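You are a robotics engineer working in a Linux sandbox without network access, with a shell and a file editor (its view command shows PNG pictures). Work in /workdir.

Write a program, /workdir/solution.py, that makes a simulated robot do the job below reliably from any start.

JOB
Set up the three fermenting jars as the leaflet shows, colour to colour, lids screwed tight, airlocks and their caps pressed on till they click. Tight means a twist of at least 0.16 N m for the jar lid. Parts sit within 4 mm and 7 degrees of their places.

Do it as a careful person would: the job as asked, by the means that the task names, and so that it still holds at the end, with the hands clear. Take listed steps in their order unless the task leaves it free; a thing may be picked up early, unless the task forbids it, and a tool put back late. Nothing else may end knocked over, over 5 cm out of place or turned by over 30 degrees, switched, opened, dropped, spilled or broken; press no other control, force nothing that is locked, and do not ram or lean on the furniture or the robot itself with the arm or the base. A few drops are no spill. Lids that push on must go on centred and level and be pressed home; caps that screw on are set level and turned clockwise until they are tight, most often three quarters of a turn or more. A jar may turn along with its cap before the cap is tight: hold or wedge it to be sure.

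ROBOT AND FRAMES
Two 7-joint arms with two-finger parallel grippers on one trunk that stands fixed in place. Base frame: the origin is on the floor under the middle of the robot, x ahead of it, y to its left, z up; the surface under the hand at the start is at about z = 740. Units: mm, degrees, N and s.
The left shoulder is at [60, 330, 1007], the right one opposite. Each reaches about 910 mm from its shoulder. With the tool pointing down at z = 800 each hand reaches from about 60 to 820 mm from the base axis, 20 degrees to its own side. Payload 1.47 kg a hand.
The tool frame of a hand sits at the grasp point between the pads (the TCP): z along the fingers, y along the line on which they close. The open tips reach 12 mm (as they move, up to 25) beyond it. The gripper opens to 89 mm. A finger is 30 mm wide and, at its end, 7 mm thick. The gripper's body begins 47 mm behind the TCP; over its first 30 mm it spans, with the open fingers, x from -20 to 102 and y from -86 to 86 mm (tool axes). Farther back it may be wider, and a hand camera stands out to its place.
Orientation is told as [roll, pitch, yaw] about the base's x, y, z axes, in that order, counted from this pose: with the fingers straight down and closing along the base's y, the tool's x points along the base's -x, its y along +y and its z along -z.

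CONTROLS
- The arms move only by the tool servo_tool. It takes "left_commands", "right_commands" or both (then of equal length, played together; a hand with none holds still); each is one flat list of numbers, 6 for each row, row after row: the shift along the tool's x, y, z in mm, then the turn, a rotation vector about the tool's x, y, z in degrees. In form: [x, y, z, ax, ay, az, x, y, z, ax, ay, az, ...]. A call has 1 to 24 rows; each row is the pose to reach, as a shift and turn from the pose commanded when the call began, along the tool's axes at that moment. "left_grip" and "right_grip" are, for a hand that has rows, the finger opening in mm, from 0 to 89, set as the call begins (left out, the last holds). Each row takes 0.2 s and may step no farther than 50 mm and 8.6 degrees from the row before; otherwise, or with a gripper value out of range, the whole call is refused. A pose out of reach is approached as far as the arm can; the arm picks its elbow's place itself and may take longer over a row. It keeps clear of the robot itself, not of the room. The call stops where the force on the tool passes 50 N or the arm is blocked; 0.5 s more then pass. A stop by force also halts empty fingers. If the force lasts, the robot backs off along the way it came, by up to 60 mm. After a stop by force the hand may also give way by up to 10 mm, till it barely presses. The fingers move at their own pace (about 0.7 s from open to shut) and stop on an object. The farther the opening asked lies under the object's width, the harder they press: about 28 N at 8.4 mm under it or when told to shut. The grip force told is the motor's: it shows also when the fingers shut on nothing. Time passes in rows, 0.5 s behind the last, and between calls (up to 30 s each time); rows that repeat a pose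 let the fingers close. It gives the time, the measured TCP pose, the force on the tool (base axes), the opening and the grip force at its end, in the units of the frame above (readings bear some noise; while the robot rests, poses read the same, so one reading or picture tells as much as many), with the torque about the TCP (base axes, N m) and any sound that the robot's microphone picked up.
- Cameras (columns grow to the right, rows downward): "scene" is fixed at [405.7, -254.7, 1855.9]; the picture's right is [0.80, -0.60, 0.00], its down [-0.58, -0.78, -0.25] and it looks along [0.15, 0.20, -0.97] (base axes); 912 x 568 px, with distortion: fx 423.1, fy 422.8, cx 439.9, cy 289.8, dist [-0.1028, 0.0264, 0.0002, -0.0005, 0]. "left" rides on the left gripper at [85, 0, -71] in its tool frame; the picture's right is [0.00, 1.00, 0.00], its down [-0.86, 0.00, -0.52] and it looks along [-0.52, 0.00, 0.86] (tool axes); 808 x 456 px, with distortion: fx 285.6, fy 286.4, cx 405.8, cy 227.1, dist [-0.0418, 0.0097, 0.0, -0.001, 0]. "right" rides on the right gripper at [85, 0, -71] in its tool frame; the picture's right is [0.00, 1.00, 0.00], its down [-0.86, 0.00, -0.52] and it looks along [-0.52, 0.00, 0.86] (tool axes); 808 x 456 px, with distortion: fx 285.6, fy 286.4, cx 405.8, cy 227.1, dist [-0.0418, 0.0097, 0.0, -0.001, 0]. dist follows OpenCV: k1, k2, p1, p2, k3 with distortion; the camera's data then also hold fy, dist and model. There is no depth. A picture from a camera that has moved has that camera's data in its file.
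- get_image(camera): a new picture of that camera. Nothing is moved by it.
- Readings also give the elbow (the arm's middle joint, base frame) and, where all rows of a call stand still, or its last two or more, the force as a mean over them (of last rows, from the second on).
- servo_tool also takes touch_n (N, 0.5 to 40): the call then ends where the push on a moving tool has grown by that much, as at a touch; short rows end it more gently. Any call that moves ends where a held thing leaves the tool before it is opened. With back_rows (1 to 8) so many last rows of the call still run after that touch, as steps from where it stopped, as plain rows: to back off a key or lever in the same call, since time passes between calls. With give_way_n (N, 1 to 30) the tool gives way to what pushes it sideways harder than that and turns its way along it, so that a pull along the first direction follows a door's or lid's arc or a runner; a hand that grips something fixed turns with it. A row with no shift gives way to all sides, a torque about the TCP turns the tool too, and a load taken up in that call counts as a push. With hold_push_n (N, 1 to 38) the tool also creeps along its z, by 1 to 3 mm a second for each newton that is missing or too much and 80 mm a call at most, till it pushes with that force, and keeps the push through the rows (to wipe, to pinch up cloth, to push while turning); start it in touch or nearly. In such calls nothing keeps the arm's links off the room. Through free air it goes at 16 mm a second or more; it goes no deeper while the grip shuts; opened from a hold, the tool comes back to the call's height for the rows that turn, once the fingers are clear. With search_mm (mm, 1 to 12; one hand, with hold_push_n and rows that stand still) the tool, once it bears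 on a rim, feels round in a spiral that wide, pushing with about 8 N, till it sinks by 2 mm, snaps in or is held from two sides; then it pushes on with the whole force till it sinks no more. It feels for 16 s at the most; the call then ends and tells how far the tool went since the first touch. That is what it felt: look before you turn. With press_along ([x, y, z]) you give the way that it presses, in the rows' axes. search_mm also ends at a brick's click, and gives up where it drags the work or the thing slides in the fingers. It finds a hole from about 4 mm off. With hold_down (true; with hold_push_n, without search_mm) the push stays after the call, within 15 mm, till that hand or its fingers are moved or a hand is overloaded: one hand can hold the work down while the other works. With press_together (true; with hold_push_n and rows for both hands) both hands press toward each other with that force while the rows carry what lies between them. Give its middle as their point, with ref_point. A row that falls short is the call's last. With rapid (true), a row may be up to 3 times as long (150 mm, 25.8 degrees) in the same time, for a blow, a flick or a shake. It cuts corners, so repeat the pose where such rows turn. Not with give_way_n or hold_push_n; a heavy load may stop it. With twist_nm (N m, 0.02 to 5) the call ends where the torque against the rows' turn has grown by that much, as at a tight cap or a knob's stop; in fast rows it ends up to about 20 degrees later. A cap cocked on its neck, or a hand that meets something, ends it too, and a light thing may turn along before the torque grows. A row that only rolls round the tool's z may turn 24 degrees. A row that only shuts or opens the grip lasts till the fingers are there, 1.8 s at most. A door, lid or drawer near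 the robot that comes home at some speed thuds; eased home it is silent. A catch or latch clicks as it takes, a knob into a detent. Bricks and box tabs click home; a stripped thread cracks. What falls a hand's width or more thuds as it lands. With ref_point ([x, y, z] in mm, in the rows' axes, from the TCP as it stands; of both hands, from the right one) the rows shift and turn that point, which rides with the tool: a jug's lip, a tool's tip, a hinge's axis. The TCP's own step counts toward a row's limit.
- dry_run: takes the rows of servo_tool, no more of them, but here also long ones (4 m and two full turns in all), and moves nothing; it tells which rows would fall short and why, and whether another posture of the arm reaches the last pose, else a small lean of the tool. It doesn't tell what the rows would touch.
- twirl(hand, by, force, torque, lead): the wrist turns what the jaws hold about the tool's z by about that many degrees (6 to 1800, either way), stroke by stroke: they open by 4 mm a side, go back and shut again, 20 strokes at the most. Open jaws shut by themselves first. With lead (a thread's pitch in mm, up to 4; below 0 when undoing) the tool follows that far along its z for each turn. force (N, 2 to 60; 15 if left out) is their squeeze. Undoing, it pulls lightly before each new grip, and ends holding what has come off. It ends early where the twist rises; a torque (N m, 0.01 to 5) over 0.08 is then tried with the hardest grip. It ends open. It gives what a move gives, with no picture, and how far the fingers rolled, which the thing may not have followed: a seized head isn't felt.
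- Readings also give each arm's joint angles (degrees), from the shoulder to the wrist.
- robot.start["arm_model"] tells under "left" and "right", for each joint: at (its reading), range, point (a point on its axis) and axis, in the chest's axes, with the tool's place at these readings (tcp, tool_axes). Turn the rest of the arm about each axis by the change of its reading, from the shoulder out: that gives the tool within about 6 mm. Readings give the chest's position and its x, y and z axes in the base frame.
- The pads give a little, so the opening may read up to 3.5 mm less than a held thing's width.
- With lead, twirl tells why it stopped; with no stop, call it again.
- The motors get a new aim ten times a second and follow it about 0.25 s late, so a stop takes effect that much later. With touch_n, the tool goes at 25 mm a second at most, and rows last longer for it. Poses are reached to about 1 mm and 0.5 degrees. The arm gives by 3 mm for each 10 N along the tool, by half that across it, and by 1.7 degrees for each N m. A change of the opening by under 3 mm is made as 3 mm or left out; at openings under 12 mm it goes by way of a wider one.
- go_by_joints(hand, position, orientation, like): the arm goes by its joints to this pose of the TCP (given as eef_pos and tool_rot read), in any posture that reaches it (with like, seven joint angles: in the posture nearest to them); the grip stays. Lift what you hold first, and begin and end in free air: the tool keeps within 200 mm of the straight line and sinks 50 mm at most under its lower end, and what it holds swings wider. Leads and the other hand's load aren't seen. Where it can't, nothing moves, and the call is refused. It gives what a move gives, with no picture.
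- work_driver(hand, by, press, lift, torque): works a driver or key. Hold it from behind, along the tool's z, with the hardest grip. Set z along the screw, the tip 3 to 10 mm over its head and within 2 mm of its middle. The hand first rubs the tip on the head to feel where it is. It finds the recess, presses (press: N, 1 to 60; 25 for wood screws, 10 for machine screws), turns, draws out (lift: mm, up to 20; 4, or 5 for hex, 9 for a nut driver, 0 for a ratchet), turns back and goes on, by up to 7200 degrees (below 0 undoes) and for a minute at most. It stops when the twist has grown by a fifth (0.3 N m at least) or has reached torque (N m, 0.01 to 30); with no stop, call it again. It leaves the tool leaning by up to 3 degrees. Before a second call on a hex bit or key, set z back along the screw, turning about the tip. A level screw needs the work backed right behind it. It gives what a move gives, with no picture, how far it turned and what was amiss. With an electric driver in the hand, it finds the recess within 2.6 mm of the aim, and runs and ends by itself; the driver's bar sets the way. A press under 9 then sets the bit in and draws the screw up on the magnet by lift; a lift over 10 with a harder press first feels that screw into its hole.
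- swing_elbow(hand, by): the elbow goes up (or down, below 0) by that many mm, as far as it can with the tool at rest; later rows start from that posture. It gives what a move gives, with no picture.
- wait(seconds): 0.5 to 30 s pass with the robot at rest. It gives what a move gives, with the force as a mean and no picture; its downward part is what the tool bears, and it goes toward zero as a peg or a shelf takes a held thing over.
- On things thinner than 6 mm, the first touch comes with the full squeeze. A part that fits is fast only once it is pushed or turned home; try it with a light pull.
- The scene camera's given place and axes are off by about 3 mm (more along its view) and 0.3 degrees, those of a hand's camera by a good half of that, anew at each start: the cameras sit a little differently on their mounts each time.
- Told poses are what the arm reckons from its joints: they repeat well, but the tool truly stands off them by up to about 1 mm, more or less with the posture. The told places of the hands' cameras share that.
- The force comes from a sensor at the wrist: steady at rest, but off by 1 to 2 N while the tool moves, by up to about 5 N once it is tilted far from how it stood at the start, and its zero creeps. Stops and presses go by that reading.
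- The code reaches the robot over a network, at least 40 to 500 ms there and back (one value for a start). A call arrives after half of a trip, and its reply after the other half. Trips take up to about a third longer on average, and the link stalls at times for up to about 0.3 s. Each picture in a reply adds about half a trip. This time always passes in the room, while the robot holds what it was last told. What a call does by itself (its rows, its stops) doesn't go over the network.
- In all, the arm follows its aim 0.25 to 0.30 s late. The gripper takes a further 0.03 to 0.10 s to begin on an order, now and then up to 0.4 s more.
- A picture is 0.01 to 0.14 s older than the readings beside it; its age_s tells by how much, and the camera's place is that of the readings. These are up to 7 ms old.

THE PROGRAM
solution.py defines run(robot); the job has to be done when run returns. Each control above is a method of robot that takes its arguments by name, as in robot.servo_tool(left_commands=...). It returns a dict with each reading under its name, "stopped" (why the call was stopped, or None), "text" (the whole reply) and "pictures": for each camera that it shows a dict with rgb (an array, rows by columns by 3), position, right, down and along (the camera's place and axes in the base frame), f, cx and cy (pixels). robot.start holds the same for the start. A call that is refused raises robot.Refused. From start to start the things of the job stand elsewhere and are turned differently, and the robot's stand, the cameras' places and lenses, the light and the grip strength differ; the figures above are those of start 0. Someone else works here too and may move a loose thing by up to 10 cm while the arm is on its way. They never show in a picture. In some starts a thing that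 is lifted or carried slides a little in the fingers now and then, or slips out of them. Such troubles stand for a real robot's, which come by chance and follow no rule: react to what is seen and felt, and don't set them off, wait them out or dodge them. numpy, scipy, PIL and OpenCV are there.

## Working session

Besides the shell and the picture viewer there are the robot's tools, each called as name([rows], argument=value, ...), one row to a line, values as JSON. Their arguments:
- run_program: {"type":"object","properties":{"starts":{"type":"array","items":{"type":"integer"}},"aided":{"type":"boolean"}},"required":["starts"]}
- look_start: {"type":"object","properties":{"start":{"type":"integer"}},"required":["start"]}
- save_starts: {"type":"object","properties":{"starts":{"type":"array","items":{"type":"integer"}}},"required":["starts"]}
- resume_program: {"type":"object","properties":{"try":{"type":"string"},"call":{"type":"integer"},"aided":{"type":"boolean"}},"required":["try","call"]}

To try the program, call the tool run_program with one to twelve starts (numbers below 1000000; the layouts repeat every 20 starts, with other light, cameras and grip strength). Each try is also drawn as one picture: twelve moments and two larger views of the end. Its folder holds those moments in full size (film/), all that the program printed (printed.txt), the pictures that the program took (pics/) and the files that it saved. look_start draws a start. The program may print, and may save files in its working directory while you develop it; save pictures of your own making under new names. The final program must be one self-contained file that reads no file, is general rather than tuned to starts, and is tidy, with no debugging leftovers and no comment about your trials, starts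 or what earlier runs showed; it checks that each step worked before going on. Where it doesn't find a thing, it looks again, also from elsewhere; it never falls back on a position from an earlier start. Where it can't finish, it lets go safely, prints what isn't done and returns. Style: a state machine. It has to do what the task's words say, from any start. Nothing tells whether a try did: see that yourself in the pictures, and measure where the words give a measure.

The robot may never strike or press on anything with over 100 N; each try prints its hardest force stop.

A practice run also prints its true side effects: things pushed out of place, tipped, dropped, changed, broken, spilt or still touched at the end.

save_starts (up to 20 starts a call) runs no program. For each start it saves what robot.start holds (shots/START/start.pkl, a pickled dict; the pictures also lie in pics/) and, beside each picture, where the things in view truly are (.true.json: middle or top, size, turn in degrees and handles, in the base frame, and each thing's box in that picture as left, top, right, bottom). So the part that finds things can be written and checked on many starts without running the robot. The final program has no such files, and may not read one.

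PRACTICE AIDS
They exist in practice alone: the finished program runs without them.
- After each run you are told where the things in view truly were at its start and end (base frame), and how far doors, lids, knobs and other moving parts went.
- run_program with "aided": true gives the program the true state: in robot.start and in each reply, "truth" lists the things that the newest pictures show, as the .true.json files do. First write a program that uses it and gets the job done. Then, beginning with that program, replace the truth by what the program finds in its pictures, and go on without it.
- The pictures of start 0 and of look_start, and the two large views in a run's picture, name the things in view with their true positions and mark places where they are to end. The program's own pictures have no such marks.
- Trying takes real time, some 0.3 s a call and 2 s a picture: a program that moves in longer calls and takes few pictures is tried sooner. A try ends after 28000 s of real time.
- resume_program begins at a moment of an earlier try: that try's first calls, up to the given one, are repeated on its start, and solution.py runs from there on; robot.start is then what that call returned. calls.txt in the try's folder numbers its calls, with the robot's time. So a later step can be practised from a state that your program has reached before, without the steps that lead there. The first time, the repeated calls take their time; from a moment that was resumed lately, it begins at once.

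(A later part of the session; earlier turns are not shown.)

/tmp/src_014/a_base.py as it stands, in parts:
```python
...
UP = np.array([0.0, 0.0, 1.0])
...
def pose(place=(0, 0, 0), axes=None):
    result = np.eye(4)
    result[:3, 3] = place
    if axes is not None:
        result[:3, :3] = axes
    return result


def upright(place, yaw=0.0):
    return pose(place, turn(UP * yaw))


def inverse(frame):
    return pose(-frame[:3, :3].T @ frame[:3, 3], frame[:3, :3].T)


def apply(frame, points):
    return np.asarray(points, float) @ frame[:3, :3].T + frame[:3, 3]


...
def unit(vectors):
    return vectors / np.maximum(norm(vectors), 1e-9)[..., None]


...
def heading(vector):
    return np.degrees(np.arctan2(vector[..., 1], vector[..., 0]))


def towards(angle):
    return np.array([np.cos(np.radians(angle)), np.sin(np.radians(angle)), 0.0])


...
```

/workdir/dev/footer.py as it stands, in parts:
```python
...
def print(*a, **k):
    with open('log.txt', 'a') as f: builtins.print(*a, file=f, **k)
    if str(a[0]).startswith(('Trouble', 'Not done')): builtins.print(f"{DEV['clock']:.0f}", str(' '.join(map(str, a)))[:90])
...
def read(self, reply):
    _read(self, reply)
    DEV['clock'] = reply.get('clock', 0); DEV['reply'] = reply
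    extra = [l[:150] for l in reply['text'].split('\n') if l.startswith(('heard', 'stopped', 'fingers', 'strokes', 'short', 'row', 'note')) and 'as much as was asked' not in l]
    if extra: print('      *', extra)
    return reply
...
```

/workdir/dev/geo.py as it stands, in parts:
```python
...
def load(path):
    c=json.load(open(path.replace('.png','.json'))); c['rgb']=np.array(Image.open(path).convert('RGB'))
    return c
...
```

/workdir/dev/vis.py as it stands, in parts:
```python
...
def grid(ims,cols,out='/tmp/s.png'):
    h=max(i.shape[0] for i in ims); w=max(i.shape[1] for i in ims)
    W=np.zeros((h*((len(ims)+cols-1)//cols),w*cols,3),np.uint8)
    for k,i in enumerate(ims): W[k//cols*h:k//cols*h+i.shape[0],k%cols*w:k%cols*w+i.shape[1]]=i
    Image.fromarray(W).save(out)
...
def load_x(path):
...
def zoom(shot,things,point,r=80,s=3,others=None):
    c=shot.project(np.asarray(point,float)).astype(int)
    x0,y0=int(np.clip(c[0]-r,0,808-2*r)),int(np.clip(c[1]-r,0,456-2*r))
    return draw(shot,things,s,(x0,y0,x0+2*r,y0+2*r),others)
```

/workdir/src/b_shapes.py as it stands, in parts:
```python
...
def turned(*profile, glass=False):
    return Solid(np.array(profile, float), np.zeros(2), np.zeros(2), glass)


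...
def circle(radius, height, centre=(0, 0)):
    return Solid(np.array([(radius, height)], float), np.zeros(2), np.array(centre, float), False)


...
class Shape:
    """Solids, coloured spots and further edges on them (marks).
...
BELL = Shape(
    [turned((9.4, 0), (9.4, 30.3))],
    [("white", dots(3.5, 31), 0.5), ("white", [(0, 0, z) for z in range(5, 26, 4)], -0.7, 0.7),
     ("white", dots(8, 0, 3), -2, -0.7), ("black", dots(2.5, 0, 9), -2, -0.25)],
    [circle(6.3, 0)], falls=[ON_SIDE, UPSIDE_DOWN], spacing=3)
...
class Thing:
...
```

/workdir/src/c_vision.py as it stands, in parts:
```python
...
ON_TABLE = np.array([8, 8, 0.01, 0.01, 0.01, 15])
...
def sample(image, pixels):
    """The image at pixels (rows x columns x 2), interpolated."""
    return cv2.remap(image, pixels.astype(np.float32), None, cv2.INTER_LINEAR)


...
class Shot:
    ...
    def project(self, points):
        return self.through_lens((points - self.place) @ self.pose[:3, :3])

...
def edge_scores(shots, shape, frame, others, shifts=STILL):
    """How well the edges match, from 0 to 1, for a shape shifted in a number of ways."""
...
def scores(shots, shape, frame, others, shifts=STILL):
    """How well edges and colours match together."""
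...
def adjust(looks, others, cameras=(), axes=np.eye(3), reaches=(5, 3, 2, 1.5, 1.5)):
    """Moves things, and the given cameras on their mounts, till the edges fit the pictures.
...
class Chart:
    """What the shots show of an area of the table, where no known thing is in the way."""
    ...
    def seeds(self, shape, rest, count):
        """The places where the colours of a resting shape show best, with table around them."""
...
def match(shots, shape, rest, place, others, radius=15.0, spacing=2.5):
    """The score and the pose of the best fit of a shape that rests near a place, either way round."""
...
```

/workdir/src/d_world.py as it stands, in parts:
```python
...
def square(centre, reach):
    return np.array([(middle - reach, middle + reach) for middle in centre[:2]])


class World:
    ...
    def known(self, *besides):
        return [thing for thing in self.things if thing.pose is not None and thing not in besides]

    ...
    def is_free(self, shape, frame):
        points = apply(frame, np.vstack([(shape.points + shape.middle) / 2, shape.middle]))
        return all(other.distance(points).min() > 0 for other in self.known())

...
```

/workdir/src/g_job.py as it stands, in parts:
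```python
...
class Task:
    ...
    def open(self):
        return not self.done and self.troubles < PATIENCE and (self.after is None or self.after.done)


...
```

```bash
cd /workdir; cat dev/vis.py dev/replay.py dev/sub.py dev/show.sh; cat /tmp/v.py; sed -n 692,712p runs/017_start9/log.txt | cut -c1-200; sed -n 725,748p runs/017_start0/log.txt | cut -c1-200; grep table runs/017_start0/log.txt
```

```text
import sys,glob,pickle,json,time
sys.path.insert(0,'/workdir/dev')
for f in sorted(glob.glob('/workdir/src/[a-d]_*.py')): exec(compile(open(f).read(),f,'exec'))
from PIL import Image
np.set_printoptions(suppress=True,linewidth=170,precision=2)
def truth(s):
    seen={}
    for c in ('scene','left','right'):
        for t in json.load(open(f'/workdir/shots/{s%20}/pics/000_{c}.true.json'))['things']: seen[(t['name'],tuple(t['centre']))]=t
    return list(seen.values())
def draw(shot,things,s=1,box=None,others=None):
    im=shot.picture['rgb'].copy()
    im[~shot.clear]=im[~shot.clear]//2+np.uint8([60,0,0])
    x0,y0,x1,y1=box or (0,0,808,456)
    im=cv2.resize(im[y0:y1,x0:x1],None,fx=s,fy=s,interpolation=cv2.INTER_CUBIC)
    for t in things:
        L=outline(shot,t.shape,t.pose,[o for o in (others or things) if o is not t])
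        for p in L.pixels: cv2.circle(im,tuple((((p-(x0,y0)+0.5)*s-0.5)*16).round().astype(int)),12,(0,255,255),-1,cv2.LINE_AA,4)
    return im
def crop(shot,t,others,s=4,r=None):
    c=shot.project(t.middle); r=r or int(t.shape.size*286/norm(t.middle-shot.place)*1.3+4)
    x0,y0=int(max(0,c[0]-r)),int(max(0,c[1]-r))
    return draw(shot,[t],s,(x0,y0,min(808,x0+2*r),min(456,y0+2*r)),others)
def grid(ims,cols,out='/tmp/s.png'):
    h=max(i.shape[0] for i in ims); w=max(i.shape[1] for i in ims)
    W=np.zeros((h*((len(ims)+cols-1)//cols),w*cols,3),np.uint8)
    for k,i in enumerate(ims): W[k//cols*h:k//cols*h+i.shape[0],k%cols*w:k%cols*w+i.shape[1]]=i
    Image.fromarray(W).save(out)
def load_survey(s):
    d=pickle.load(open(sorted(glob.glob(f'/workdir/runs/01[01]_start{s}/shots.pkl'))[-1],'rb'))
    cams={'left':Camera(),'right':Camera()}
    return [Shot(q['pic'],cams[q['side']],q['opening']) for q in d['shots'] if q['tag']!='start'],cams
def report(w,s):
    T=truth(s); out=[]
    for t in w.things:
        if t.pose is None: out.append(f'!!{t.name} MISSING'); continue
        c=t.middle; near=min(T,key=lambda q:norm(c[:2]-q['centre'][:2])); d=norm(c[:2]-near['centre'][:2])
        out.append(f"{t.name}:{getattr(t,'score',0):.2f}"+(f"/{d:.1f}" if d<25 else f"@{c[0]:.0f},{c[1]:.0f}"))
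    for q in T:
        if min(norm(t.middle[:2]-q['centre'][:2]) for t in w.known())>4: out.append(f"!!unmatched {q['name']} {q['centre']}")
    print(s,' '.join(out))
def load_x(path):
    if not path.endswith('.pkl'): path=glob.glob(path+'*.pkl')[0]
    d=pickle.load(open(path,'rb'))
    p=dict(d['pic']); p['rgb']=cv2.imdecode(p['rgb'],1)
    cam=Camera(); cam.error=d['error']; cam.table_colours=list(d['colours'])
    shot=Shot(p,cam,d['opening'])
    w=World(); w.table=d['table']
    for t,f in zip(w.things,d['poses']): t.pose=f
    w.on_stand=[w.things[i] for i in d['on_stand']]
    d['part']=None if d['part'] is None else w.things[d['part']]
    d['support']=None if d['support'] is None else w.things[d['support']]
    return shot,w,d
def zoom(shot,things,point,r=80,s=3,others=None):
    c=shot.project(np.asarray(point,float)).astype(int)
    x0,y0=int(np.clip(c[0]-r,0,808-2*r)),int(np.clip(c[1]-r,0,456-2*r))
    return draw(shot,things,s,(x0,y0,x0+2*r,y0+2*r),others)
exec(open('/workdir/dev/vis.py').read())
for f in ('e_arm','f_plan','g_job'): exec(compile(open(f'/workdir/src/{f}.py').read(),f,'exec'))
class R: pass
def rebuild(run,n):
    s=int(run.split('start')[1]); r=R(); r.start=pickle.load(open(f'/workdir/shots/{s%20}/start.pkl','rb'))
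    shot,w,d=load_x(f'/workdir/runs/{run}/x{n:03d}')
    arms=[Arm(r,'left',w),Arm(r,'right',w)]; arm=arms[d['side']=='right']
    arm.at=arm.aim=d['at']; arm.opening=d['opening']
    if 'joints' in d: arm.joints=d['joints']
    if d['hold'] is not None: arm.load,arm.hold=d['part'],d['hold']
    return shot,w,d,arms,arm
def sub(path, pairs):
    path='/workdir/src/'+path; s=open(path).read()
    for a,b in pairs:
        assert s.count(a)==1,(path,a,s.count(a))
        s=s.replace(a,b)
    open(path,'w').write(s)
def between(path, start, end, text):
    path='/workdir/src/'+path; s=open(path).read(); assert s.count(start)==1,(start,s.count(start))
    i=s.index(start); j=s.index(end,i+len(start)) if end else len(s)
    open(path,'w').write(s[:i]+text+s[j:])
#!/bin/bash
# show.sh RUN FROM TO [width]
f=runs/$1/log.txt; [ -f $f ] || f=runs/$1/printed.txt
sed -n "$2,$3p" $f | sed -E 's/ cpu [0-9]+//; s/ +/ /g; s/\[ /[/g; s/ \]/]/g; s/-0\.([] ])/0\1/g; s/0\.([] ])/0\1/g; s/ M \[[^]]*\]//; s/lower ([0-9]+) from \[[^]]*\]/lower \1/' | cut -c1-${4:-150}
exec(open('/workdir/dev/vis.py').read())
run=sys.argv[1]; ims=[]
for n in sys.argv[2:]:
    shot,w,d=load_x(f'/workdir/runs/{run}/x{int(n):03d}')
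    im=draw(shot,w.known(),1); cv2.putText(im,f"{n} {d['state']}",(5,20),0,0.7,(255,255,255),2)
    ims.append(im)
grid(ims,2)
== 3291 cpu 401 carrot jar at [414.2 521.  767.7] -> stand: left w 55.4 cost 0.5 leans [0, 0] psi [-119, -42] VIA [ 480.4 -178.   767.8]
      x297 measure carrot jar True 0.32 moved [-0.1  0.1 -0. ] [ 0.  -0.   0.3] true-est [-0.2 -1.   0.3] tilt 90
   3308 approach l [413.6 529.6 840.7] yaw 90 lean 0 o 69.6 j [-11, 0, -18, 140, 0, 40, -119]
      lower 5 from [ 0.4  0.2 39.6] to [-0.2  0.1  0.3] touch False  F [ 1.1 -1.1 -0.1] M [0.18, 0.14, 0.0] o 69.6
   3315 grasp l [413.2 530.1 776. ] yaw 91 lean 0 o 55.9 j [-12, 10, -17, 142, 6, 29, -122]
      x298 in hand carrot jar [-0.7  0.1  0.9 -0.  -0.1 -0. ] score 0.44 true-est [-0.1 -1.5  0.6] tilt 90
      lower 4 from [-0.5 -0.2 15.7] to [-0.1 -0.5  5.7] touch True part-goal [ -64.8 -159.    15.6] F [ 1.2 -1.7 -2.6] M [0.3, 0.15, 0.0] o 55.9
   3332 set_down l [ 480.1 -132.1  841.2] yaw 90 lean 0 o 64.8 j [34, 38, 18, 86, -13, 57, -35]
      seek carrot jar [ 481. -150.] 0.29 true-est [ -0.6   7.8 -10. ] tilt 90; orange airlock -
   3352 search r [ 479.9 -140.1  960.4] yaw -36 lean 0 o 88.8 j [19, -1, 5, 120, 0, 61, -120]
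== 3352 cpu 411 carrot jar at [ 480.6 -149.8  778. ] -> stand: right w 55.4 cost 0.0 leans [0, 0] psi [-24, -32]
      x302 measure carrot jar False 0.15 moved [0. 0. 0.] [0. 0. 0.] true-est [ -0.6   7.8 -10. ] tilt 90
      seek carrot jar [ 487. -152.] 0.21
   3367 approach r [ 480.  -150.1  861.8] yaw 180 lean 0 o 68.8 j [20, 6, 3, 128, 0, 46, 24]
      lower 5 from [ 0.1  0.2 41.1] to [ 0.8  0.5 12.3] touch True  F [-2.6 -2.5  0.6] M [0.29, -0.38, 0.0] o 68.8
Trouble: something is in the way of taking the carrot jar
   3376 recover r [ 486.6 -152.1  874.4] yaw 176 lean 0 o 68.8 j [24, 5, -1, 127, 0, 48, 26]
      seek carrot jar [ 478. -153.] 0.30 true-est [  2.4  10.9 -10. ] tilt 90; orange airlock -
   3392 search r [ 486.3 -152.8  960.2] yaw -37 lean 0 o 88.8 j [24, -1, -1, 119, 0, 62, -120]
== 3392 cpu 424 carrot jar at [ 477.6 -152.9  778. ] -> stand: right w 55.4 cost 0.0 leans [0, 0] psi [-21, -33]
      x306 measure carrot jar False 0.17 moved [0. 0. 0.] [0. 0. 0.] true-est [  2.4  10.9 -10. ] tilt 90
== 2830 cpu 335 beetroot jar at [691.3 446.2 778. ] -> stand: left w 55.4 cost 0.2 leans [0, 0] psi [15, 25]
      x297 measure beetroot jar True 0.38 moved [-0.4 -0.5 -0. ] [0.  0.  1.1] true-est [0.1 0.3 0. ]
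   2843 approach l [691.8 447.6 863.2] yaw -155 lean 0 o 69.6 j [15, 46, -38, 76, 29, 68, -1]
      lower 5 from [ 0.  -0.2 40.6] to [ 0.  -0.  -0.4] touch False  F [-1.1 -0.6 -0.6] M [0.11, -0.18, -0.01] o 69.6
   2849 grasp l [690.8 445.9 797.5] yaw -153 lean 0 o 56.3 j [15, 51, -37, 80, 32, 60, -1]
## regained beetroot jar after 2849 troubles 0
      * ['heard: thud']
## dropped beetroot jar at [664.8 401.9 882.4] tipped 17
   2860 recover l [659.9 399.4 966.9] yaw -105 lean 17 o 80.9 j [48, 27, -62, 103, 28, 50, 52]
      seek beetroot jar -; tamper -
   2877 search l [664.4 401.5 960.3] yaw -53 lean 0 o 88.7 j [35, 44, -64, 79, 39, 81, 98]
      elbow [ 35.  44. -64.  79.  39.  81.  98.] -> [ 18.  32. -34.  80.  18.  74. 110.]
      seek beetroot jar -; tamper -
   2934 search r [ 445.7 -364.  1000.6] yaw -180 lean 0 o 88.7 j [20, -19, -22, 129, -7, 69, 1]
      elbow [ 20.  44. -46.  60.  30.  88.  71.] -> [ 12.  39. -30.  60.  18.  85.  76.]
      seek beetroot jar -; tamper -
   2990 search r [ 467.6 -291.1  999.6] yaw 180 lean 0 o 88.7 j [46, -16, -37, 125, -10, 68, 14]
   2990 search r [ 467.6 -291.1  999.6] yaw 180 lean 0 o 88.7 j [46, -16, -37, 125, -10, 68, 14]
      x321 sits beetroot jar False 0.03
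      x324 sits beetroot jar False 0.00
      x325 measure beetroot jar False 0.01 moved [0. 0. 0.] [0. 0. 0.]
Trouble: the beetroot jar does not sit in its place
   3017 recover r [625.6 -50.8 963.7] yaw -34 lean 0 o 88.7 j [28, 33, -2, 72, 1, 75, -120]
      seek beetroot jar -; tamper -
table [ 226. 1062. -692.  592.] cameras [[0.85, 1.6, -0.51, -0.01, 0.03, -0.13], [0.27, 1.66, 0.18, -0.08, 0.02, 0.03]] missing []
```

```bash
cd /workdir; export OMP_NUM_THREADS=1; python3 /tmp/v.py 017_start9 299 300 301 302; cp /tmp/s.png /tmp/s1.png;  python3 /tmp/v.py 017_start0 298 299 300 301
```

```text
(no output)
```

View /tmp/s1.png

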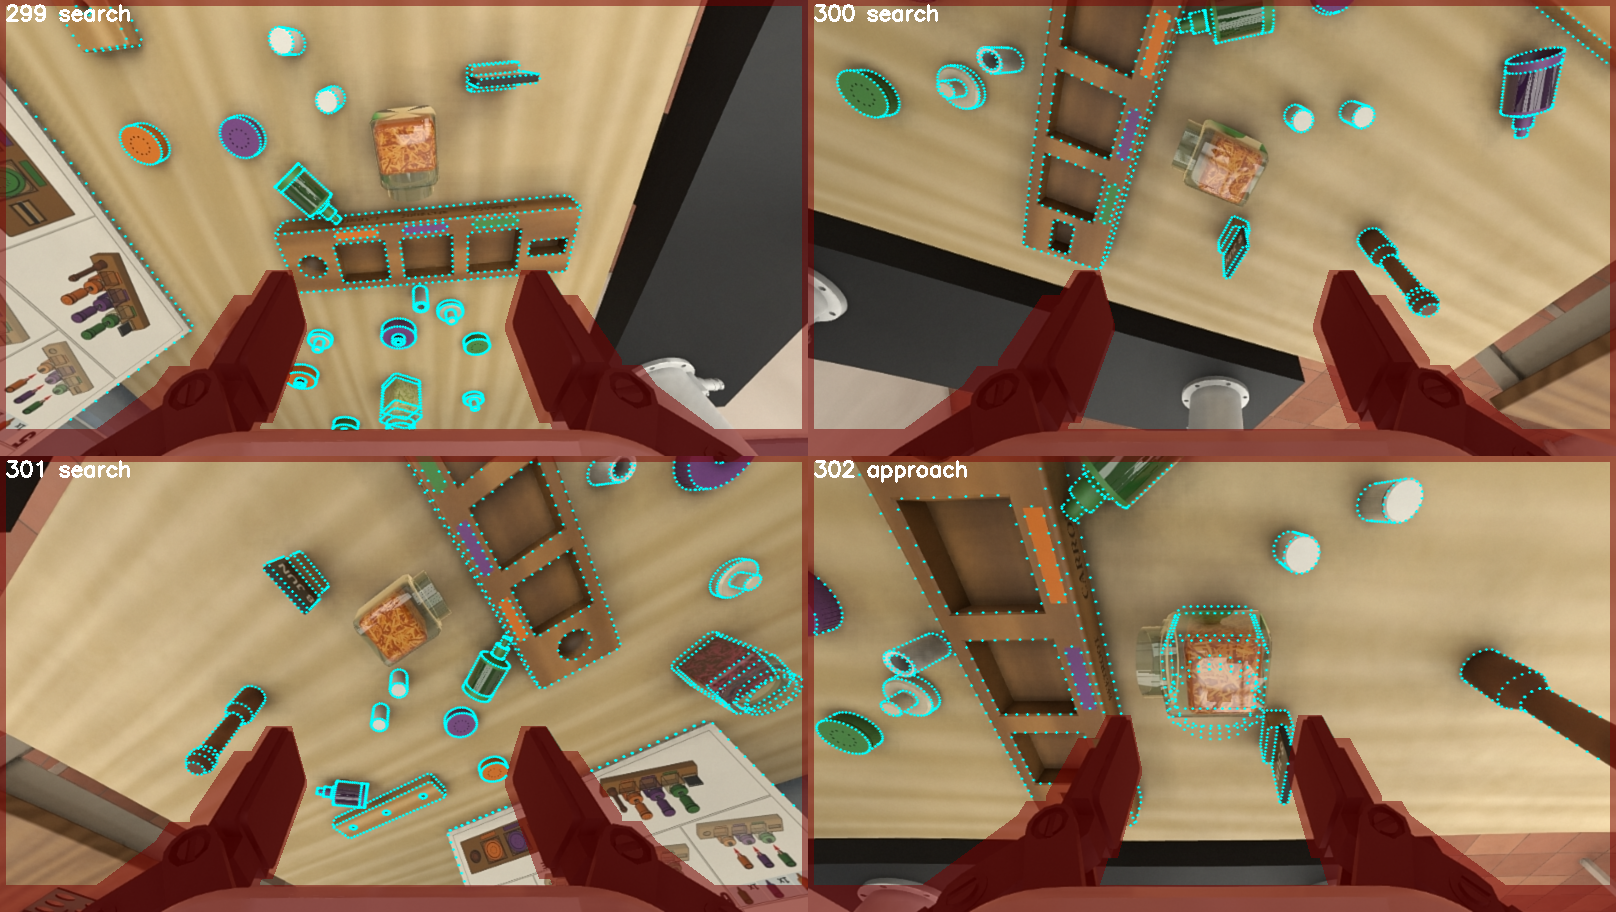

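View /tmp/s.png

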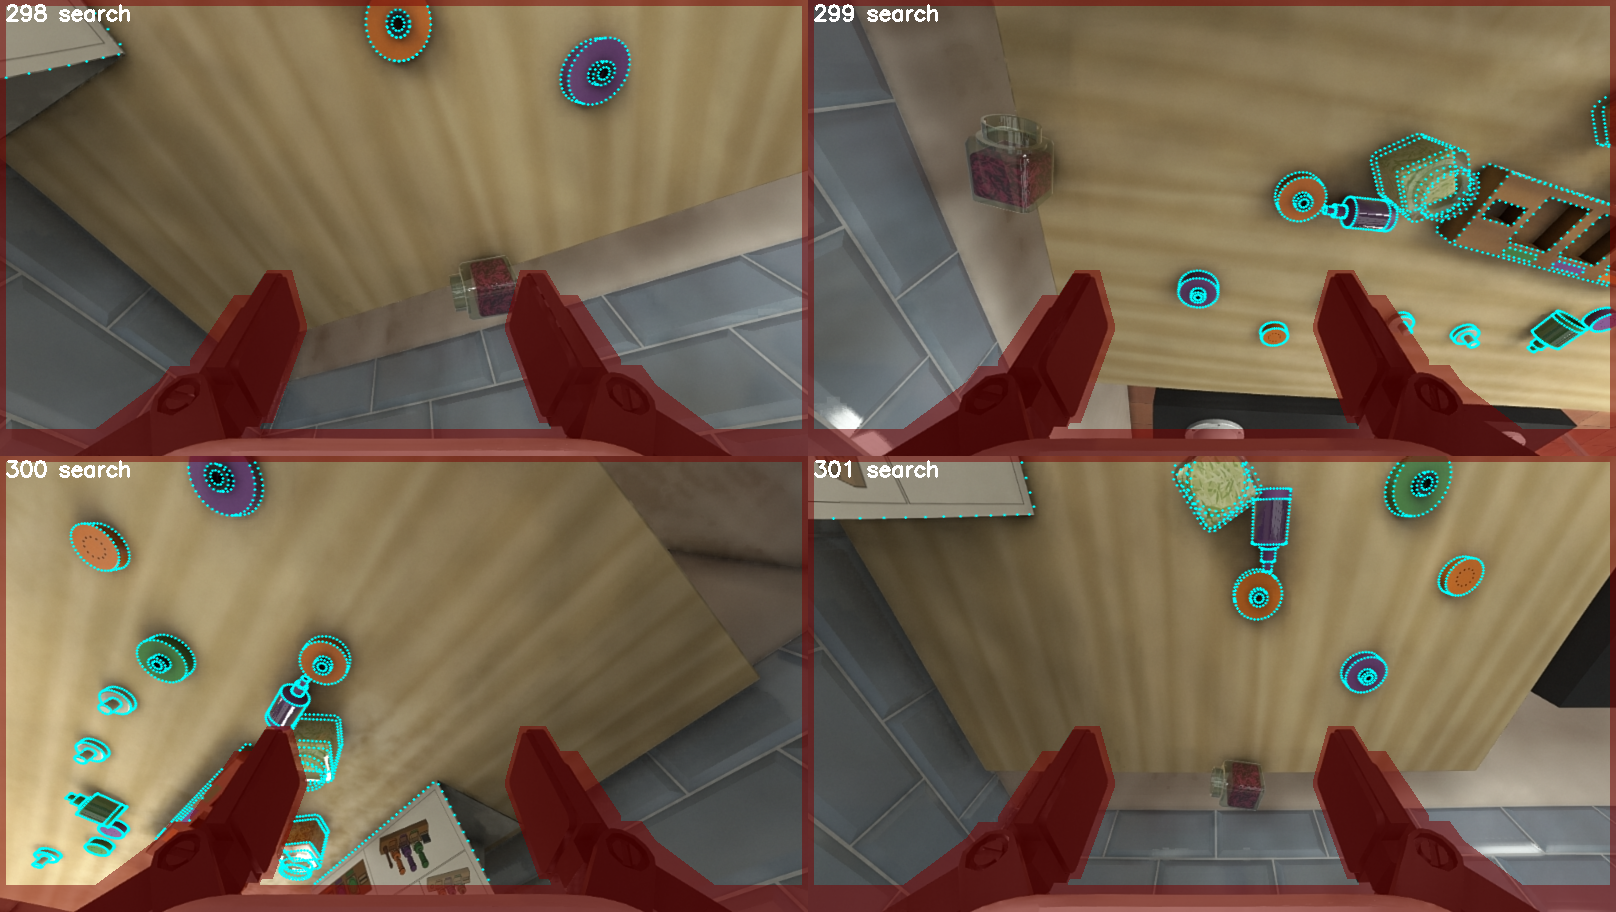

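```bash
cd /workdir; export OMP_NUM_THREADS=1; cat > /tmp/j.py <<'E'
exec(open('/workdir/dev/vis.py').read())
run='017_start9'
L=[load_x(f'/workdir/runs/{run}/x{n:03d}') for n in (299,300,301)]
shots=[l[0] for l in L]; w=L[0][1]
jar=w.jars[2]; others=w.known()
ch=Chart(shots,square((480,-150),300).clip(*w.table.T[...,None]),others)
ims=[]
for rest in (jar.shape.rest,*jar.shape.falls):
    for p in ch.seeds(jar.shape,rest,4):
        s,f=match(shots,jar.shape,rest,p,others); t=Thing('t',jar.shape); t.pose=f
        print(p,round(s,2),t.middle,f[:3,2],edge_scores(shots,jar.shape,f,others), w.is_free(jar.shape,f))
t=Thing('t',jar.shape)
for yaw in (90,270):
    t.pose=upright((480,-142,740),yaw)@jar.shape.falls[0]
    adjust([(t,shots,ON_TABLE)],others)
    print(t.middle,t.pose[:3,2],scores(shots,t.shape,t.pose,others),edge_scores(shots,t.shape,t.pose,others))
    ims+=[zoom(s,[t],t.middle,70,3) for s in shots]
grid(ims,3)
E
python3 /tmp/j.py
```

```text
[ 482. -158.  740.] 0.29 [ 479.5  -150.36  778.  ] [ 0. -0.  1.] [0.38] True
[ 478. -142.  740.] 0.27 [ 478.25 -149.14  778.  ] [-0. -0.  1.] [0.37] True
[ 486. -174.  740.] 0.22 [ 480.64 -158.72  778.  ] [ 0. -0.  1.] [0.28] True
[ 466. -158.  740.] 0.28 [ 478.62 -150.41  778.  ] [-0.  0.  1.] [0.36] True
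[ 478. -146.  740.] 0.26 [ 480.63 -141.56  767.75] [0. 1. 0.] [0.34] True
[ 474. -162.  740.] 0.23 [ 480.75 -156.94  767.75] [ 0. -1. -0.] [0.3] True
[ 494. -150.  740.] 0.18 [ 488.69 -152.    767.75] [ 0.99 -0.13 -0.  ] [0.24] True
[ 462. -146.  740.] 0.2 [ 477.69 -143.16  767.75] [-0.11  0.99 -0.  ] [0.25] True
[ 480.55 -141.96  767.75] [0. 1. 0.] [0.26] [0.34]
[ 480.41 -142.08  767.75] [ 0. -1.  0.] [0.1] [0.14]
```

View /tmp/s.png

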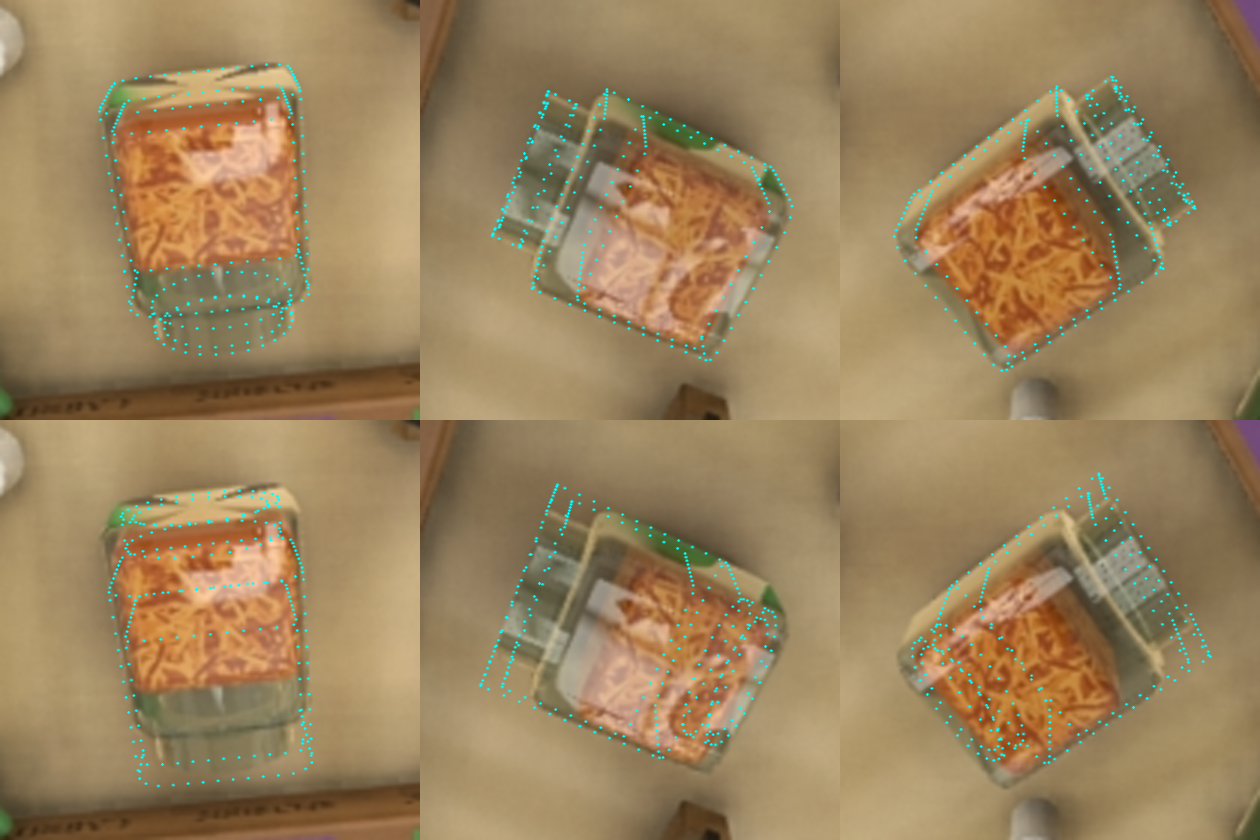

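```bash
cd /workdir; for d in runs/01[2345]_start*; do f=$d/log.txt; [ -f $f ] || f=$d/printed.txt; grep -nE 'Trouble.*(left the|has slid)' $f | while IFS=: read n rest; do echo "${d#runs/} $n $(sed -n "1,${n}p" $f | grep '^==' | tail -1 | sed -E 's/cpu [0-9]+ //; s/: .*//; s/ +/ /g') | $(echo $rest | sed -E 's/Trouble: the (left|right) arm did not get there //; s/; the comm.*//' | cut -c1-60) | $(sed -n "$n,\$p" $f | grep -m1 -E 'recover' | sed -E 's/ +/ /g' | cut -c1-45) | $(sed -n "$n,\$p" $f | grep -m1 'seek' | sed -E 's/ +/ /g; s/true-est.*\]//' | cut -c1-70)"; done; done | cut -c1-250
```

```text
013_start5 90 == 339 weight at [395.6 242.1 752.6] -> carrot jar | (stopped in row 3 (right hand): the held thing left the tool |  351 recover r [394.4 242.3 947.3] yaw -120 l |  seek weight [279. 64.] 0.44; weight -
013_start6 326 == 1054 slate at [ 718.2 -209.5 769.9] -> stand | (stopped in row 12 (right hand): the held thing left the too |  1079 recover r [ 674.7 -206. 1046.7] yaw 103 |  seek slate -
013_start7 87 == 366 weight at [755.2 302.3 752.6] -> beetroot jar | (stopped in row 3 (left hand): the held thing left the tool |  380 recover l [754.5 302.6 949.5] yaw 180 le |  seek green lid [747. 459.] 0.56
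013_start7 153 == 558 weight at [641.4 438.8 752.6] -> carrot jar | (stopped in row 5 (left hand): the held thing left the tool |  566 recover l [644.8 444.8 930.4] yaw -165 l |  seek weight [541. 355.] 0.27; weight -
013_start8 67 == 291 weight at [539.3 277. 752.6] -> cabbage jar | (stopped in row 2 (left hand): the held thing left the tool |  303 recover l [539.1 277.1 928.7] yaw -180 l |  seek weight -
014_start4 37 == 158 cabbage jar at [593.6 170.4 778. ] -> stand | (stopped in row 5 (left hand): the held thing left the tool |  170 recover l [592.5 171.1 963.4] yaw 161 le |  seek cabbage jar [595. 172.] 0.49
014_start4 234 == 681 bell at [774. -61.4 755.2] -> green airlock | (stopped in row 7 (right hand): the held thing left the tool |  695 recover r [ 774.4 -61.9 1025.2] yaw -165 |  seek bell [744. -72.] 0.49 TIPPED 90
014_start5 278 == 825 slate at [ 791.1 -373.9 769.9] -> stand | (stopped in row 13 (right hand): the held thing left the too |  844 recover r [ 693.9 -215.6 1043.8] yaw -68 |  seek slate [723. -72.] 0.65 TIPPED 100
014_start5 347 == 1110 tamper at [380. 200. 798.5] -> stand | (stopped in row 6 (right hand): the held thing left the tool |  1127 recover r [ 378.5 199.7 1075.3] yaw -12 |  seek tamper [413. 299.] 0.41 TIPPED 92
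015_start13 248 == 648 purple cap at [ 617.5 -433. 745.7] -> purple airlock | (stopped in row 6 (right hand): the held thing left the tool |  663 recover r [ 617.4 -434.3 989. ] yaw 165  |  seek purple cap [ 599. -430.] 0.74
015_start14 180 == 618 purple airlock at [ 614.7 -262.6 757. ] -> purple lid | (stopped in row 5 (left hand): the held thing left the tool |  639 recover l [ 587.3 -257.8 953.8] yaw 171  |  seek purple airlock [ 622. -203.] 0.39
015_start6 43 == 185 carrot jar at [468.8 8.2 778. ] -> stand | (stopped in row 7 (right hand): the held thing left the tool |  205 recover r [460.2 -9.5 966. ] yaw -121 le |  seek carrot jar [482. -51.] 0.48
015_start6 247 == 799 bell at [ 465.8 -303.9 755.2] -> green airlock | (stopped in row 11 (right hand): the held thing left the too |  820 recover r [ 515.1 -222.4 1026.5] yaw -17 |  seek bell [ 503. -272.] 0.40 TIPPED 90
015_start6 529 == 1487 slate at [ 717.8 -210.6 769.9] -> stand | (stopped in row 5 (right hand): the held thing left the tool |  1505 recover r [ 716.3 -213.1 988.6] yaw 68  |  seek slate [ 655. -251.] 0.41 TIPPED 100
015_start6 603 == 1810 tamper at [698.9 32.1 798.5] -> stand | (stopped in row 4 (right hand): the held thing left the tool |  1830 recover r [ 694.5 29.4 1037.5] yaw -150 |  seek tamper [705. 37.] 0.56
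```

```bash
cd /workdir; export OMP_NUM_THREADS=1; cat > /tmp/j.py <<'E'
exec(open('/workdir/dev/vis.py').read())
ims=[]
for run in ('017_start0','017_start9','015_start6','014_start4'):
  for f in sorted(glob.glob(f'/workdir/runs/{run}/x*_approach.pkl')):
    d=pickle.load(open(f,'rb'))
    if d['part'] is None: continue
    P=d['poses'][d['part']]
    if abs(P[2,2])>0.5: continue
    shot,w,d=load_x(f); part=d['part']
    if not any(k in part.name for k in ('bell','cap','lid')): continue
    others=w.known(part); out=[]
    for k in range(2):
        adjust([(part,[shot],ON_TABLE)],others)
        out.append((round(scores([shot],part.shape,part.pose,others)[0],2),round(edge_scores([shot],part.shape,part.pose,others)[0],2)))
        if k==0:
            e=unit(apply(inverse(part.pose),shot.place)-part.shape.middle)[2]
            im=zoom(shot,[part],part.middle,50,3); cv2.putText(im,f"{run[-2:]} {f[-17:-13]} {e:.2f}",(5,20),0,0.6,(255,255,255),2); ims.append(im)
        part.pose=upright(part.middle,180)@pose(-part.middle)@part.pose
    print(run,f[-17:-13],part.name,round(e,2),out)
grid(ims,5)
E
python3 /tmp/j.py
```

```text
017_start0 x029 orange cap 0.83 [(np.float64(0.36), np.float64(0.62)), (np.float64(0.42), np.float64(0.58))]
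017_start0 x053 orange cap 0.83 [(np.float64(0.34), np.float64(0.63)), (np.float64(0.34), np.float64(0.61))]
017_start0 x113 bell 0.08 [(np.float64(0.48), np.float64(0.51)), (np.float64(0.54), np.float64(0.58))]
017_start9 x038 green cap 0.04 [(np.float64(0.24), np.float64(0.53)), (np.float64(0.51), np.float64(0.6))]
017_start9 x051 green cap 0.83 [(np.float64(0.28), np.float64(0.65)), (np.float64(0.36), np.float64(0.65))]
017_start9 x073 green cap 0.74 [(np.float64(0.29), np.float64(0.63)), (np.float64(0.43), np.float64(0.62))]
017_start9 x093 purple lid 0.8 [(np.float64(0.37), np.float64(0.55)), (np.float64(0.25), np.float64(0.42))]
017_start9 x107 purple lid 0.8 [(np.float64(0.39), np.float64(0.57)), (np.float64(0.24), np.float64(0.39))]
015_start6 x084 bell 0.07 [(np.float64(0.46), np.float64(0.5)), (np.float64(0.52), np.float64(0.56))]
014_start4 x078 bell 0.08 [(np.float64(0.5), np.float64(0.55)), (np.float64(0.56), np.float64(0.61))]
```

View /tmp/s.png

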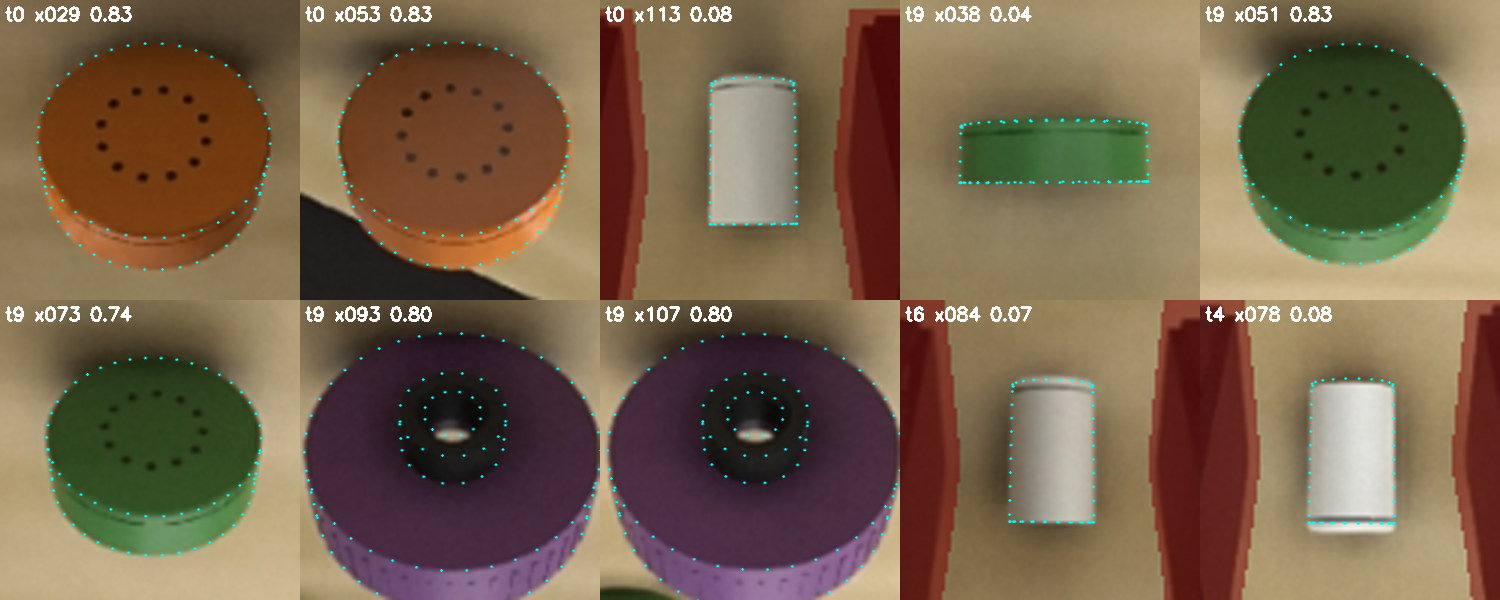

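```bash
cd /workdir; export OMP_NUM_THREADS=1; cat > /tmp/j.py <<'E'
exec(open('/workdir/dev/vis.py').read())
np.set_printoptions(precision=0,linewidth=250)
def profile(shot,part,r,zs):
    eye=apply(inverse(part.pose),shot.place); a=heading(eye)
    pts=np.array([[r*towards(a+d)+UP*z for d in (-30,-15,0,15,30)] for z in zs])
    return sample(shot.tones[...,0],shot.project(apply(part.pose,pts))).mean(1)
for run,n in (('017_start0',113),('015_start6',84),('014_start4',78),('017_start0',29),('017_start0',53),('017_start9',38),('017_start9',51),('017_start9',73)):
    shot,w,d=load_x(f'/workdir/runs/{run}/x{n:03d}'); part=d['part']
    adjust([(part,[shot],ON_TABLE)],w.known(part))
    r,H=(9.4,30.3) if part.name=='bell' else (19.7,11.5)
    print(run,n,part.name)
    print('  low ',profile(shot,part,r,np.arange(-3,5.1,0.5)))
    print('  high',profile(shot,part,r,H-np.arange(-3,5.1,0.5)))
print(np.arange(-3,5.1,0.5)*10)
E
python3 /tmp/j.py
```

```text
017_start0 113 bell
  low  [ 76.  75.  75.  78.  89. 108. 130. 145. 146. 139. 143. 151. 158. 159. 159. 159. 159.]
  high [ 92.  89.  88.  88.  89.  98. 128. 151. 162. 164. 163. 163. 163. 162. 162. 162. 162.]
015_start6 84 bell
  low  [112. 111. 110. 114. 126. 142. 157. 157. 145. 133. 131. 147. 158. 164. 164. 164. 164.]
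  high [ 86.  85.  83.  81.  83. 100. 127. 152. 163. 164. 163. 164. 164. 164. 164. 164. 164.]
014_start4 78 bell
  low  [109. 105. 101.  97.  93.  90.  96. 120. 156. 193. 207. 210. 210. 210. 210. 209. 209.]
  high [127. 136. 165. 198. 215. 209. 181. 140. 148. 178. 201. 209. 209. 209. 209. 209. 209.]
017_start0 29 orange cap
  low  [124. 123. 123. 121. 118. 115. 111. 106. 104. 101. 100. 100. 100. 100. 100. 100. 100.]
  high [ 70.  70.  69.  70.  72.  75.  81.  85.  88.  89.  89.  90.  93.  96.  98.  99. 100.]
017_start0 53 orange cap
  low  [ 79.  81.  86.  90.  98. 106. 112. 117. 121. 121. 122. 122. 122. 122. 121. 121. 121.]
  high [ 83.  84.  87.  90.  95. 100. 105. 109. 111. 111. 109. 108. 108. 111. 115. 117. 120.]
017_start9 38 green cap
  low  [98. 96. 95. 92. 88. 84. 83. 85. 86. 82. 76. 78. 84. 86. 86. 86. 86.]
  high [108. 106. 104. 103. 101.  97.  90.  86.  84.  84.  84.  84.  84.  84.  85.  85.  85.]
017_start9 51 green cap
  low  [177. 176. 174. 169. 164. 156. 147. 138. 132. 126. 123. 121. 121. 120. 120. 120. 120.]
  high [ 62.  64.  67.  71.  77.  84.  91.  97. 102. 104. 105. 107. 110. 113. 116. 118. 119.]
017_start9 73 green cap
  low  [172. 172. 170. 166. 158. 149. 137. 126. 119. 114. 113. 112. 112. 112. 112. 112. 112.]
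  high [ 62.  63.  65.  68.  74.  81.  89.  96. 100. 101. 100. 101. 103. 106. 109. 111. 111.]
[-30. -25. -20. -15. -10.  -5.   0.   5.  10.  15.  20.  25.  30.  35.  40.  45.  50.]
```

```bash
cd /workdir; export OMP_NUM_THREADS=1; cat > /tmp/j.py <<'E'
exec(open('/workdir/dev/vis.py').read())
def bell(H,g,bore=True):
    return Shape([turned((9.4, 0), (9.4, H))],BELL.spots,([circle(6.3, 0)] if bore else [])+([circle(9.45,g)] if g else []),spacing=3)
variants={'old':BELL,'g':bell(31,28.6),'g2':bell(30.6,28.3)}
def dip(shots,part):
    tot=np.zeros(2)
    for shot in shots:
        eye=apply(inverse(part.pose),shot.place); a=heading(eye)
        zs=np.arange(-1,31.6,0.5)
        pts=np.array([[9.4*towards(a+d)+UP*z for d in (-30,-15,0,15,30)] for z in zs])
        p=np.log(sample(shot.tones[...,0],shot.project(apply(part.pose,pts))).mean(1))
        d=np.minimum(p[:-6],p[6:])-p[3:-3]
        tot+=d[:7].max(),d[-7:].max()
    return tot
for run,n,right in (('017_start0',113,False),('015_start6',84,False),('014_start4',78,True)):
    shot,w,d=load_x(f'/workdir/runs/{run}/x{n:03d}'); part=d['part']; others=w.known(part)
    adjust([(part,[shot],ON_TABLE)],others)
    P=part.pose if right else upright(part.middle,180)@pose(-part.middle)@part.pose
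    for name,shots in (('approach',[shot]),('search',[load_x(f'/workdir/runs/{run}/x{k:03d}')[0] for k in (n-3,n-2,n-1)])):
        out=[]
        for v,shape in variants.items():
            t=Thing('t',shape); t.pose=P; r=[]
            for k in range(2):
                adjust([(t,shots,ON_TABLE)],others); r.append(round(float(scores(shots,shape,t.pose,others)[0]),2))
                if k==0 and v=='old': dd=dip(shots,t)
                t.pose=upright(t.middle,180)@pose(-t.middle)@t.pose
            out.append((v,r))
        print(run,name,out,'dips',dd)
E
python3 /tmp/j.py
```

```text
017_start0 approach [('old', [0.54, 0.48]), ('g', [0.53, 0.39]), ('g2', [0.52, 0.4])] dips [-0.    0.01]
017_start0 search [('old', [0.47, 0.58]), ('g', [0.42, 0.54]), ('g2', [0.42, 0.54])] dips [-0.01 -0.13]
015_start6 approach [('old', [0.52, 0.46]), ('g', [0.52, 0.4]), ('g2', [0.52, 0.4])] dips [0.   0.19]
015_start6 search [('old', [0.38, 0.32]), ('g', [0.35, 0.29]), ('g2', [0.35, 0.3])] dips [-0.04  0.  ]
014_start4 approach [('old', [0.5, 0.56]), ('g', [0.48, 0.55]), ('g2', [0.49, 0.54])] dips [-0.01  0.37]
014_start4 search [('old', [0.58, 0.59]), ('g', [0.57, 0.55]), ('g2', [0.56, 0.55])] dips [-0.02  0.47]
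```

```bash
cd /workdir; export OMP_NUM_THREADS=1; sed -n '540,546p;700,707p' runs/017_start0/log.txt | cut -c1-150; ls runs/017_start0 | grep -E 'x(19[0-9]|20[0-9]|26[0-9]|27[0-3])' | tr '\n' ' '
```

```text
## dropped slate at [ 557.8 -272.9  926.5] tipped 41
   1948 recover r [ 540.2 -259.1  961.1] yaw -159 lean 50 o 30.7 j [33, -11, -15, 142, -78, 37, 57]
      x185 measure green cap True 0.74 moved [ 0.4 -3.9 -0. ] [0.  0.  0.1] true-est [-0.8 -0.3  0.3]
      seek slate [ 370. -416.] 0.42 TIPPED 100 true-est [ 6.9 32.2 12.7] tilt 66
   1964 search r [ 557.3 -273.   960.1] yaw -54 lean 0 o 88.7 j [13, 6, -7, 110, 1, 63, -120]
      lower 3 from [ 1.3 -0.6 26. ] to [-0.1 -0.6  0.2] touch False  F [-0.6  1.1 -0.5] M [-0.17, -0.09, 0.01] o 1.7
   1978 drag r [ 381.2 -441.8  847.2] yaw -165 lean 0 o 1.7 j [-4, -14, -16, 153, -6, 41, -30]
      lower 5 from [ 0.6  0.2 39.8] to [ 0.3 -0.2  0.5] touch False  F [-0.2  1.5  0.6] M [-0.23, -0.01, -0.04] o 38.0
   2653 grasp r [749.6 -97.8 861.9] yaw -165 lean 15 o 24.1 j [30, 48, -17, 70, 15, 49, -4]
## regained tamper after 2653 troubles 0
## dropped tamper at [744.5 -97.3 867.9] tipped 8
   2664 recover r [749.1 -98.  995.9] yaw -178 lean 11 o 49.3 j [25, 52, -18, 38, 14, 79, 13]
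      seek tamper -
   2678 search r [744.1 -97.2 960.1] yaw -41 lean 7 o 88.7 j [18, 55, 2, 37, -2, 81, -119]
      elbow [ 54. -22. -62. 119. -21.  73.  18.] -> [ 15. -10. -30. 120.  -6.  70.   6.]
x190_search.pkl x191_search.pkl x192_search.pkl x193_search.pkl x194_search.pkl x195_search.pkl x196_search.pkl x197_search.pkl x198_search.pkl x199_search.pkl x200_search.pkl x201_search.pkl x202_search.pkl x203_search.pkl x204_search.pkl x205_search.pkl x206_search.pkl x207_search.pkl x208_search.pkl x209_search.pkl x260_search.pkl x261_search.pkl x262_search.pkl x263_approach.pkl x264_set_down.pkl x265_approach.pkl x266_search.pkl x267_search.pkl x268_search.pkl x269_search.pkl x270_search.pkl x271_search.pkl x272_search.pkl x273_search.pkl 
```

```bash
cd /workdir; export OMP_NUM_THREADS=1; cat > /tmp/j.py <<'E'
exec(open('/workdir/dev/vis.py').read())
ims=[]
for ns,p in (((186,187,188),(377,-384,755)),((266,267,268),(679,-72,773))):
  for n in ns:
    shot,w,d=load_x(f'/workdir/runs/017_start0/x{n:03d}')
    ims.append(zoom(shot,[],p,80,3))
grid(ims,3)
E
python3 /tmp/j.py; ls runs/017_start0 | grep -E 'x(18[0-9])' | tr '\n' ' '
```

```text
x180_search.pkl x181_search.pkl x182_approach.pkl x183_search.pkl x184_search.pkl x185_search.pkl x186_search.pkl x187_search.pkl x188_search.pkl x189_search.pkl 
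```

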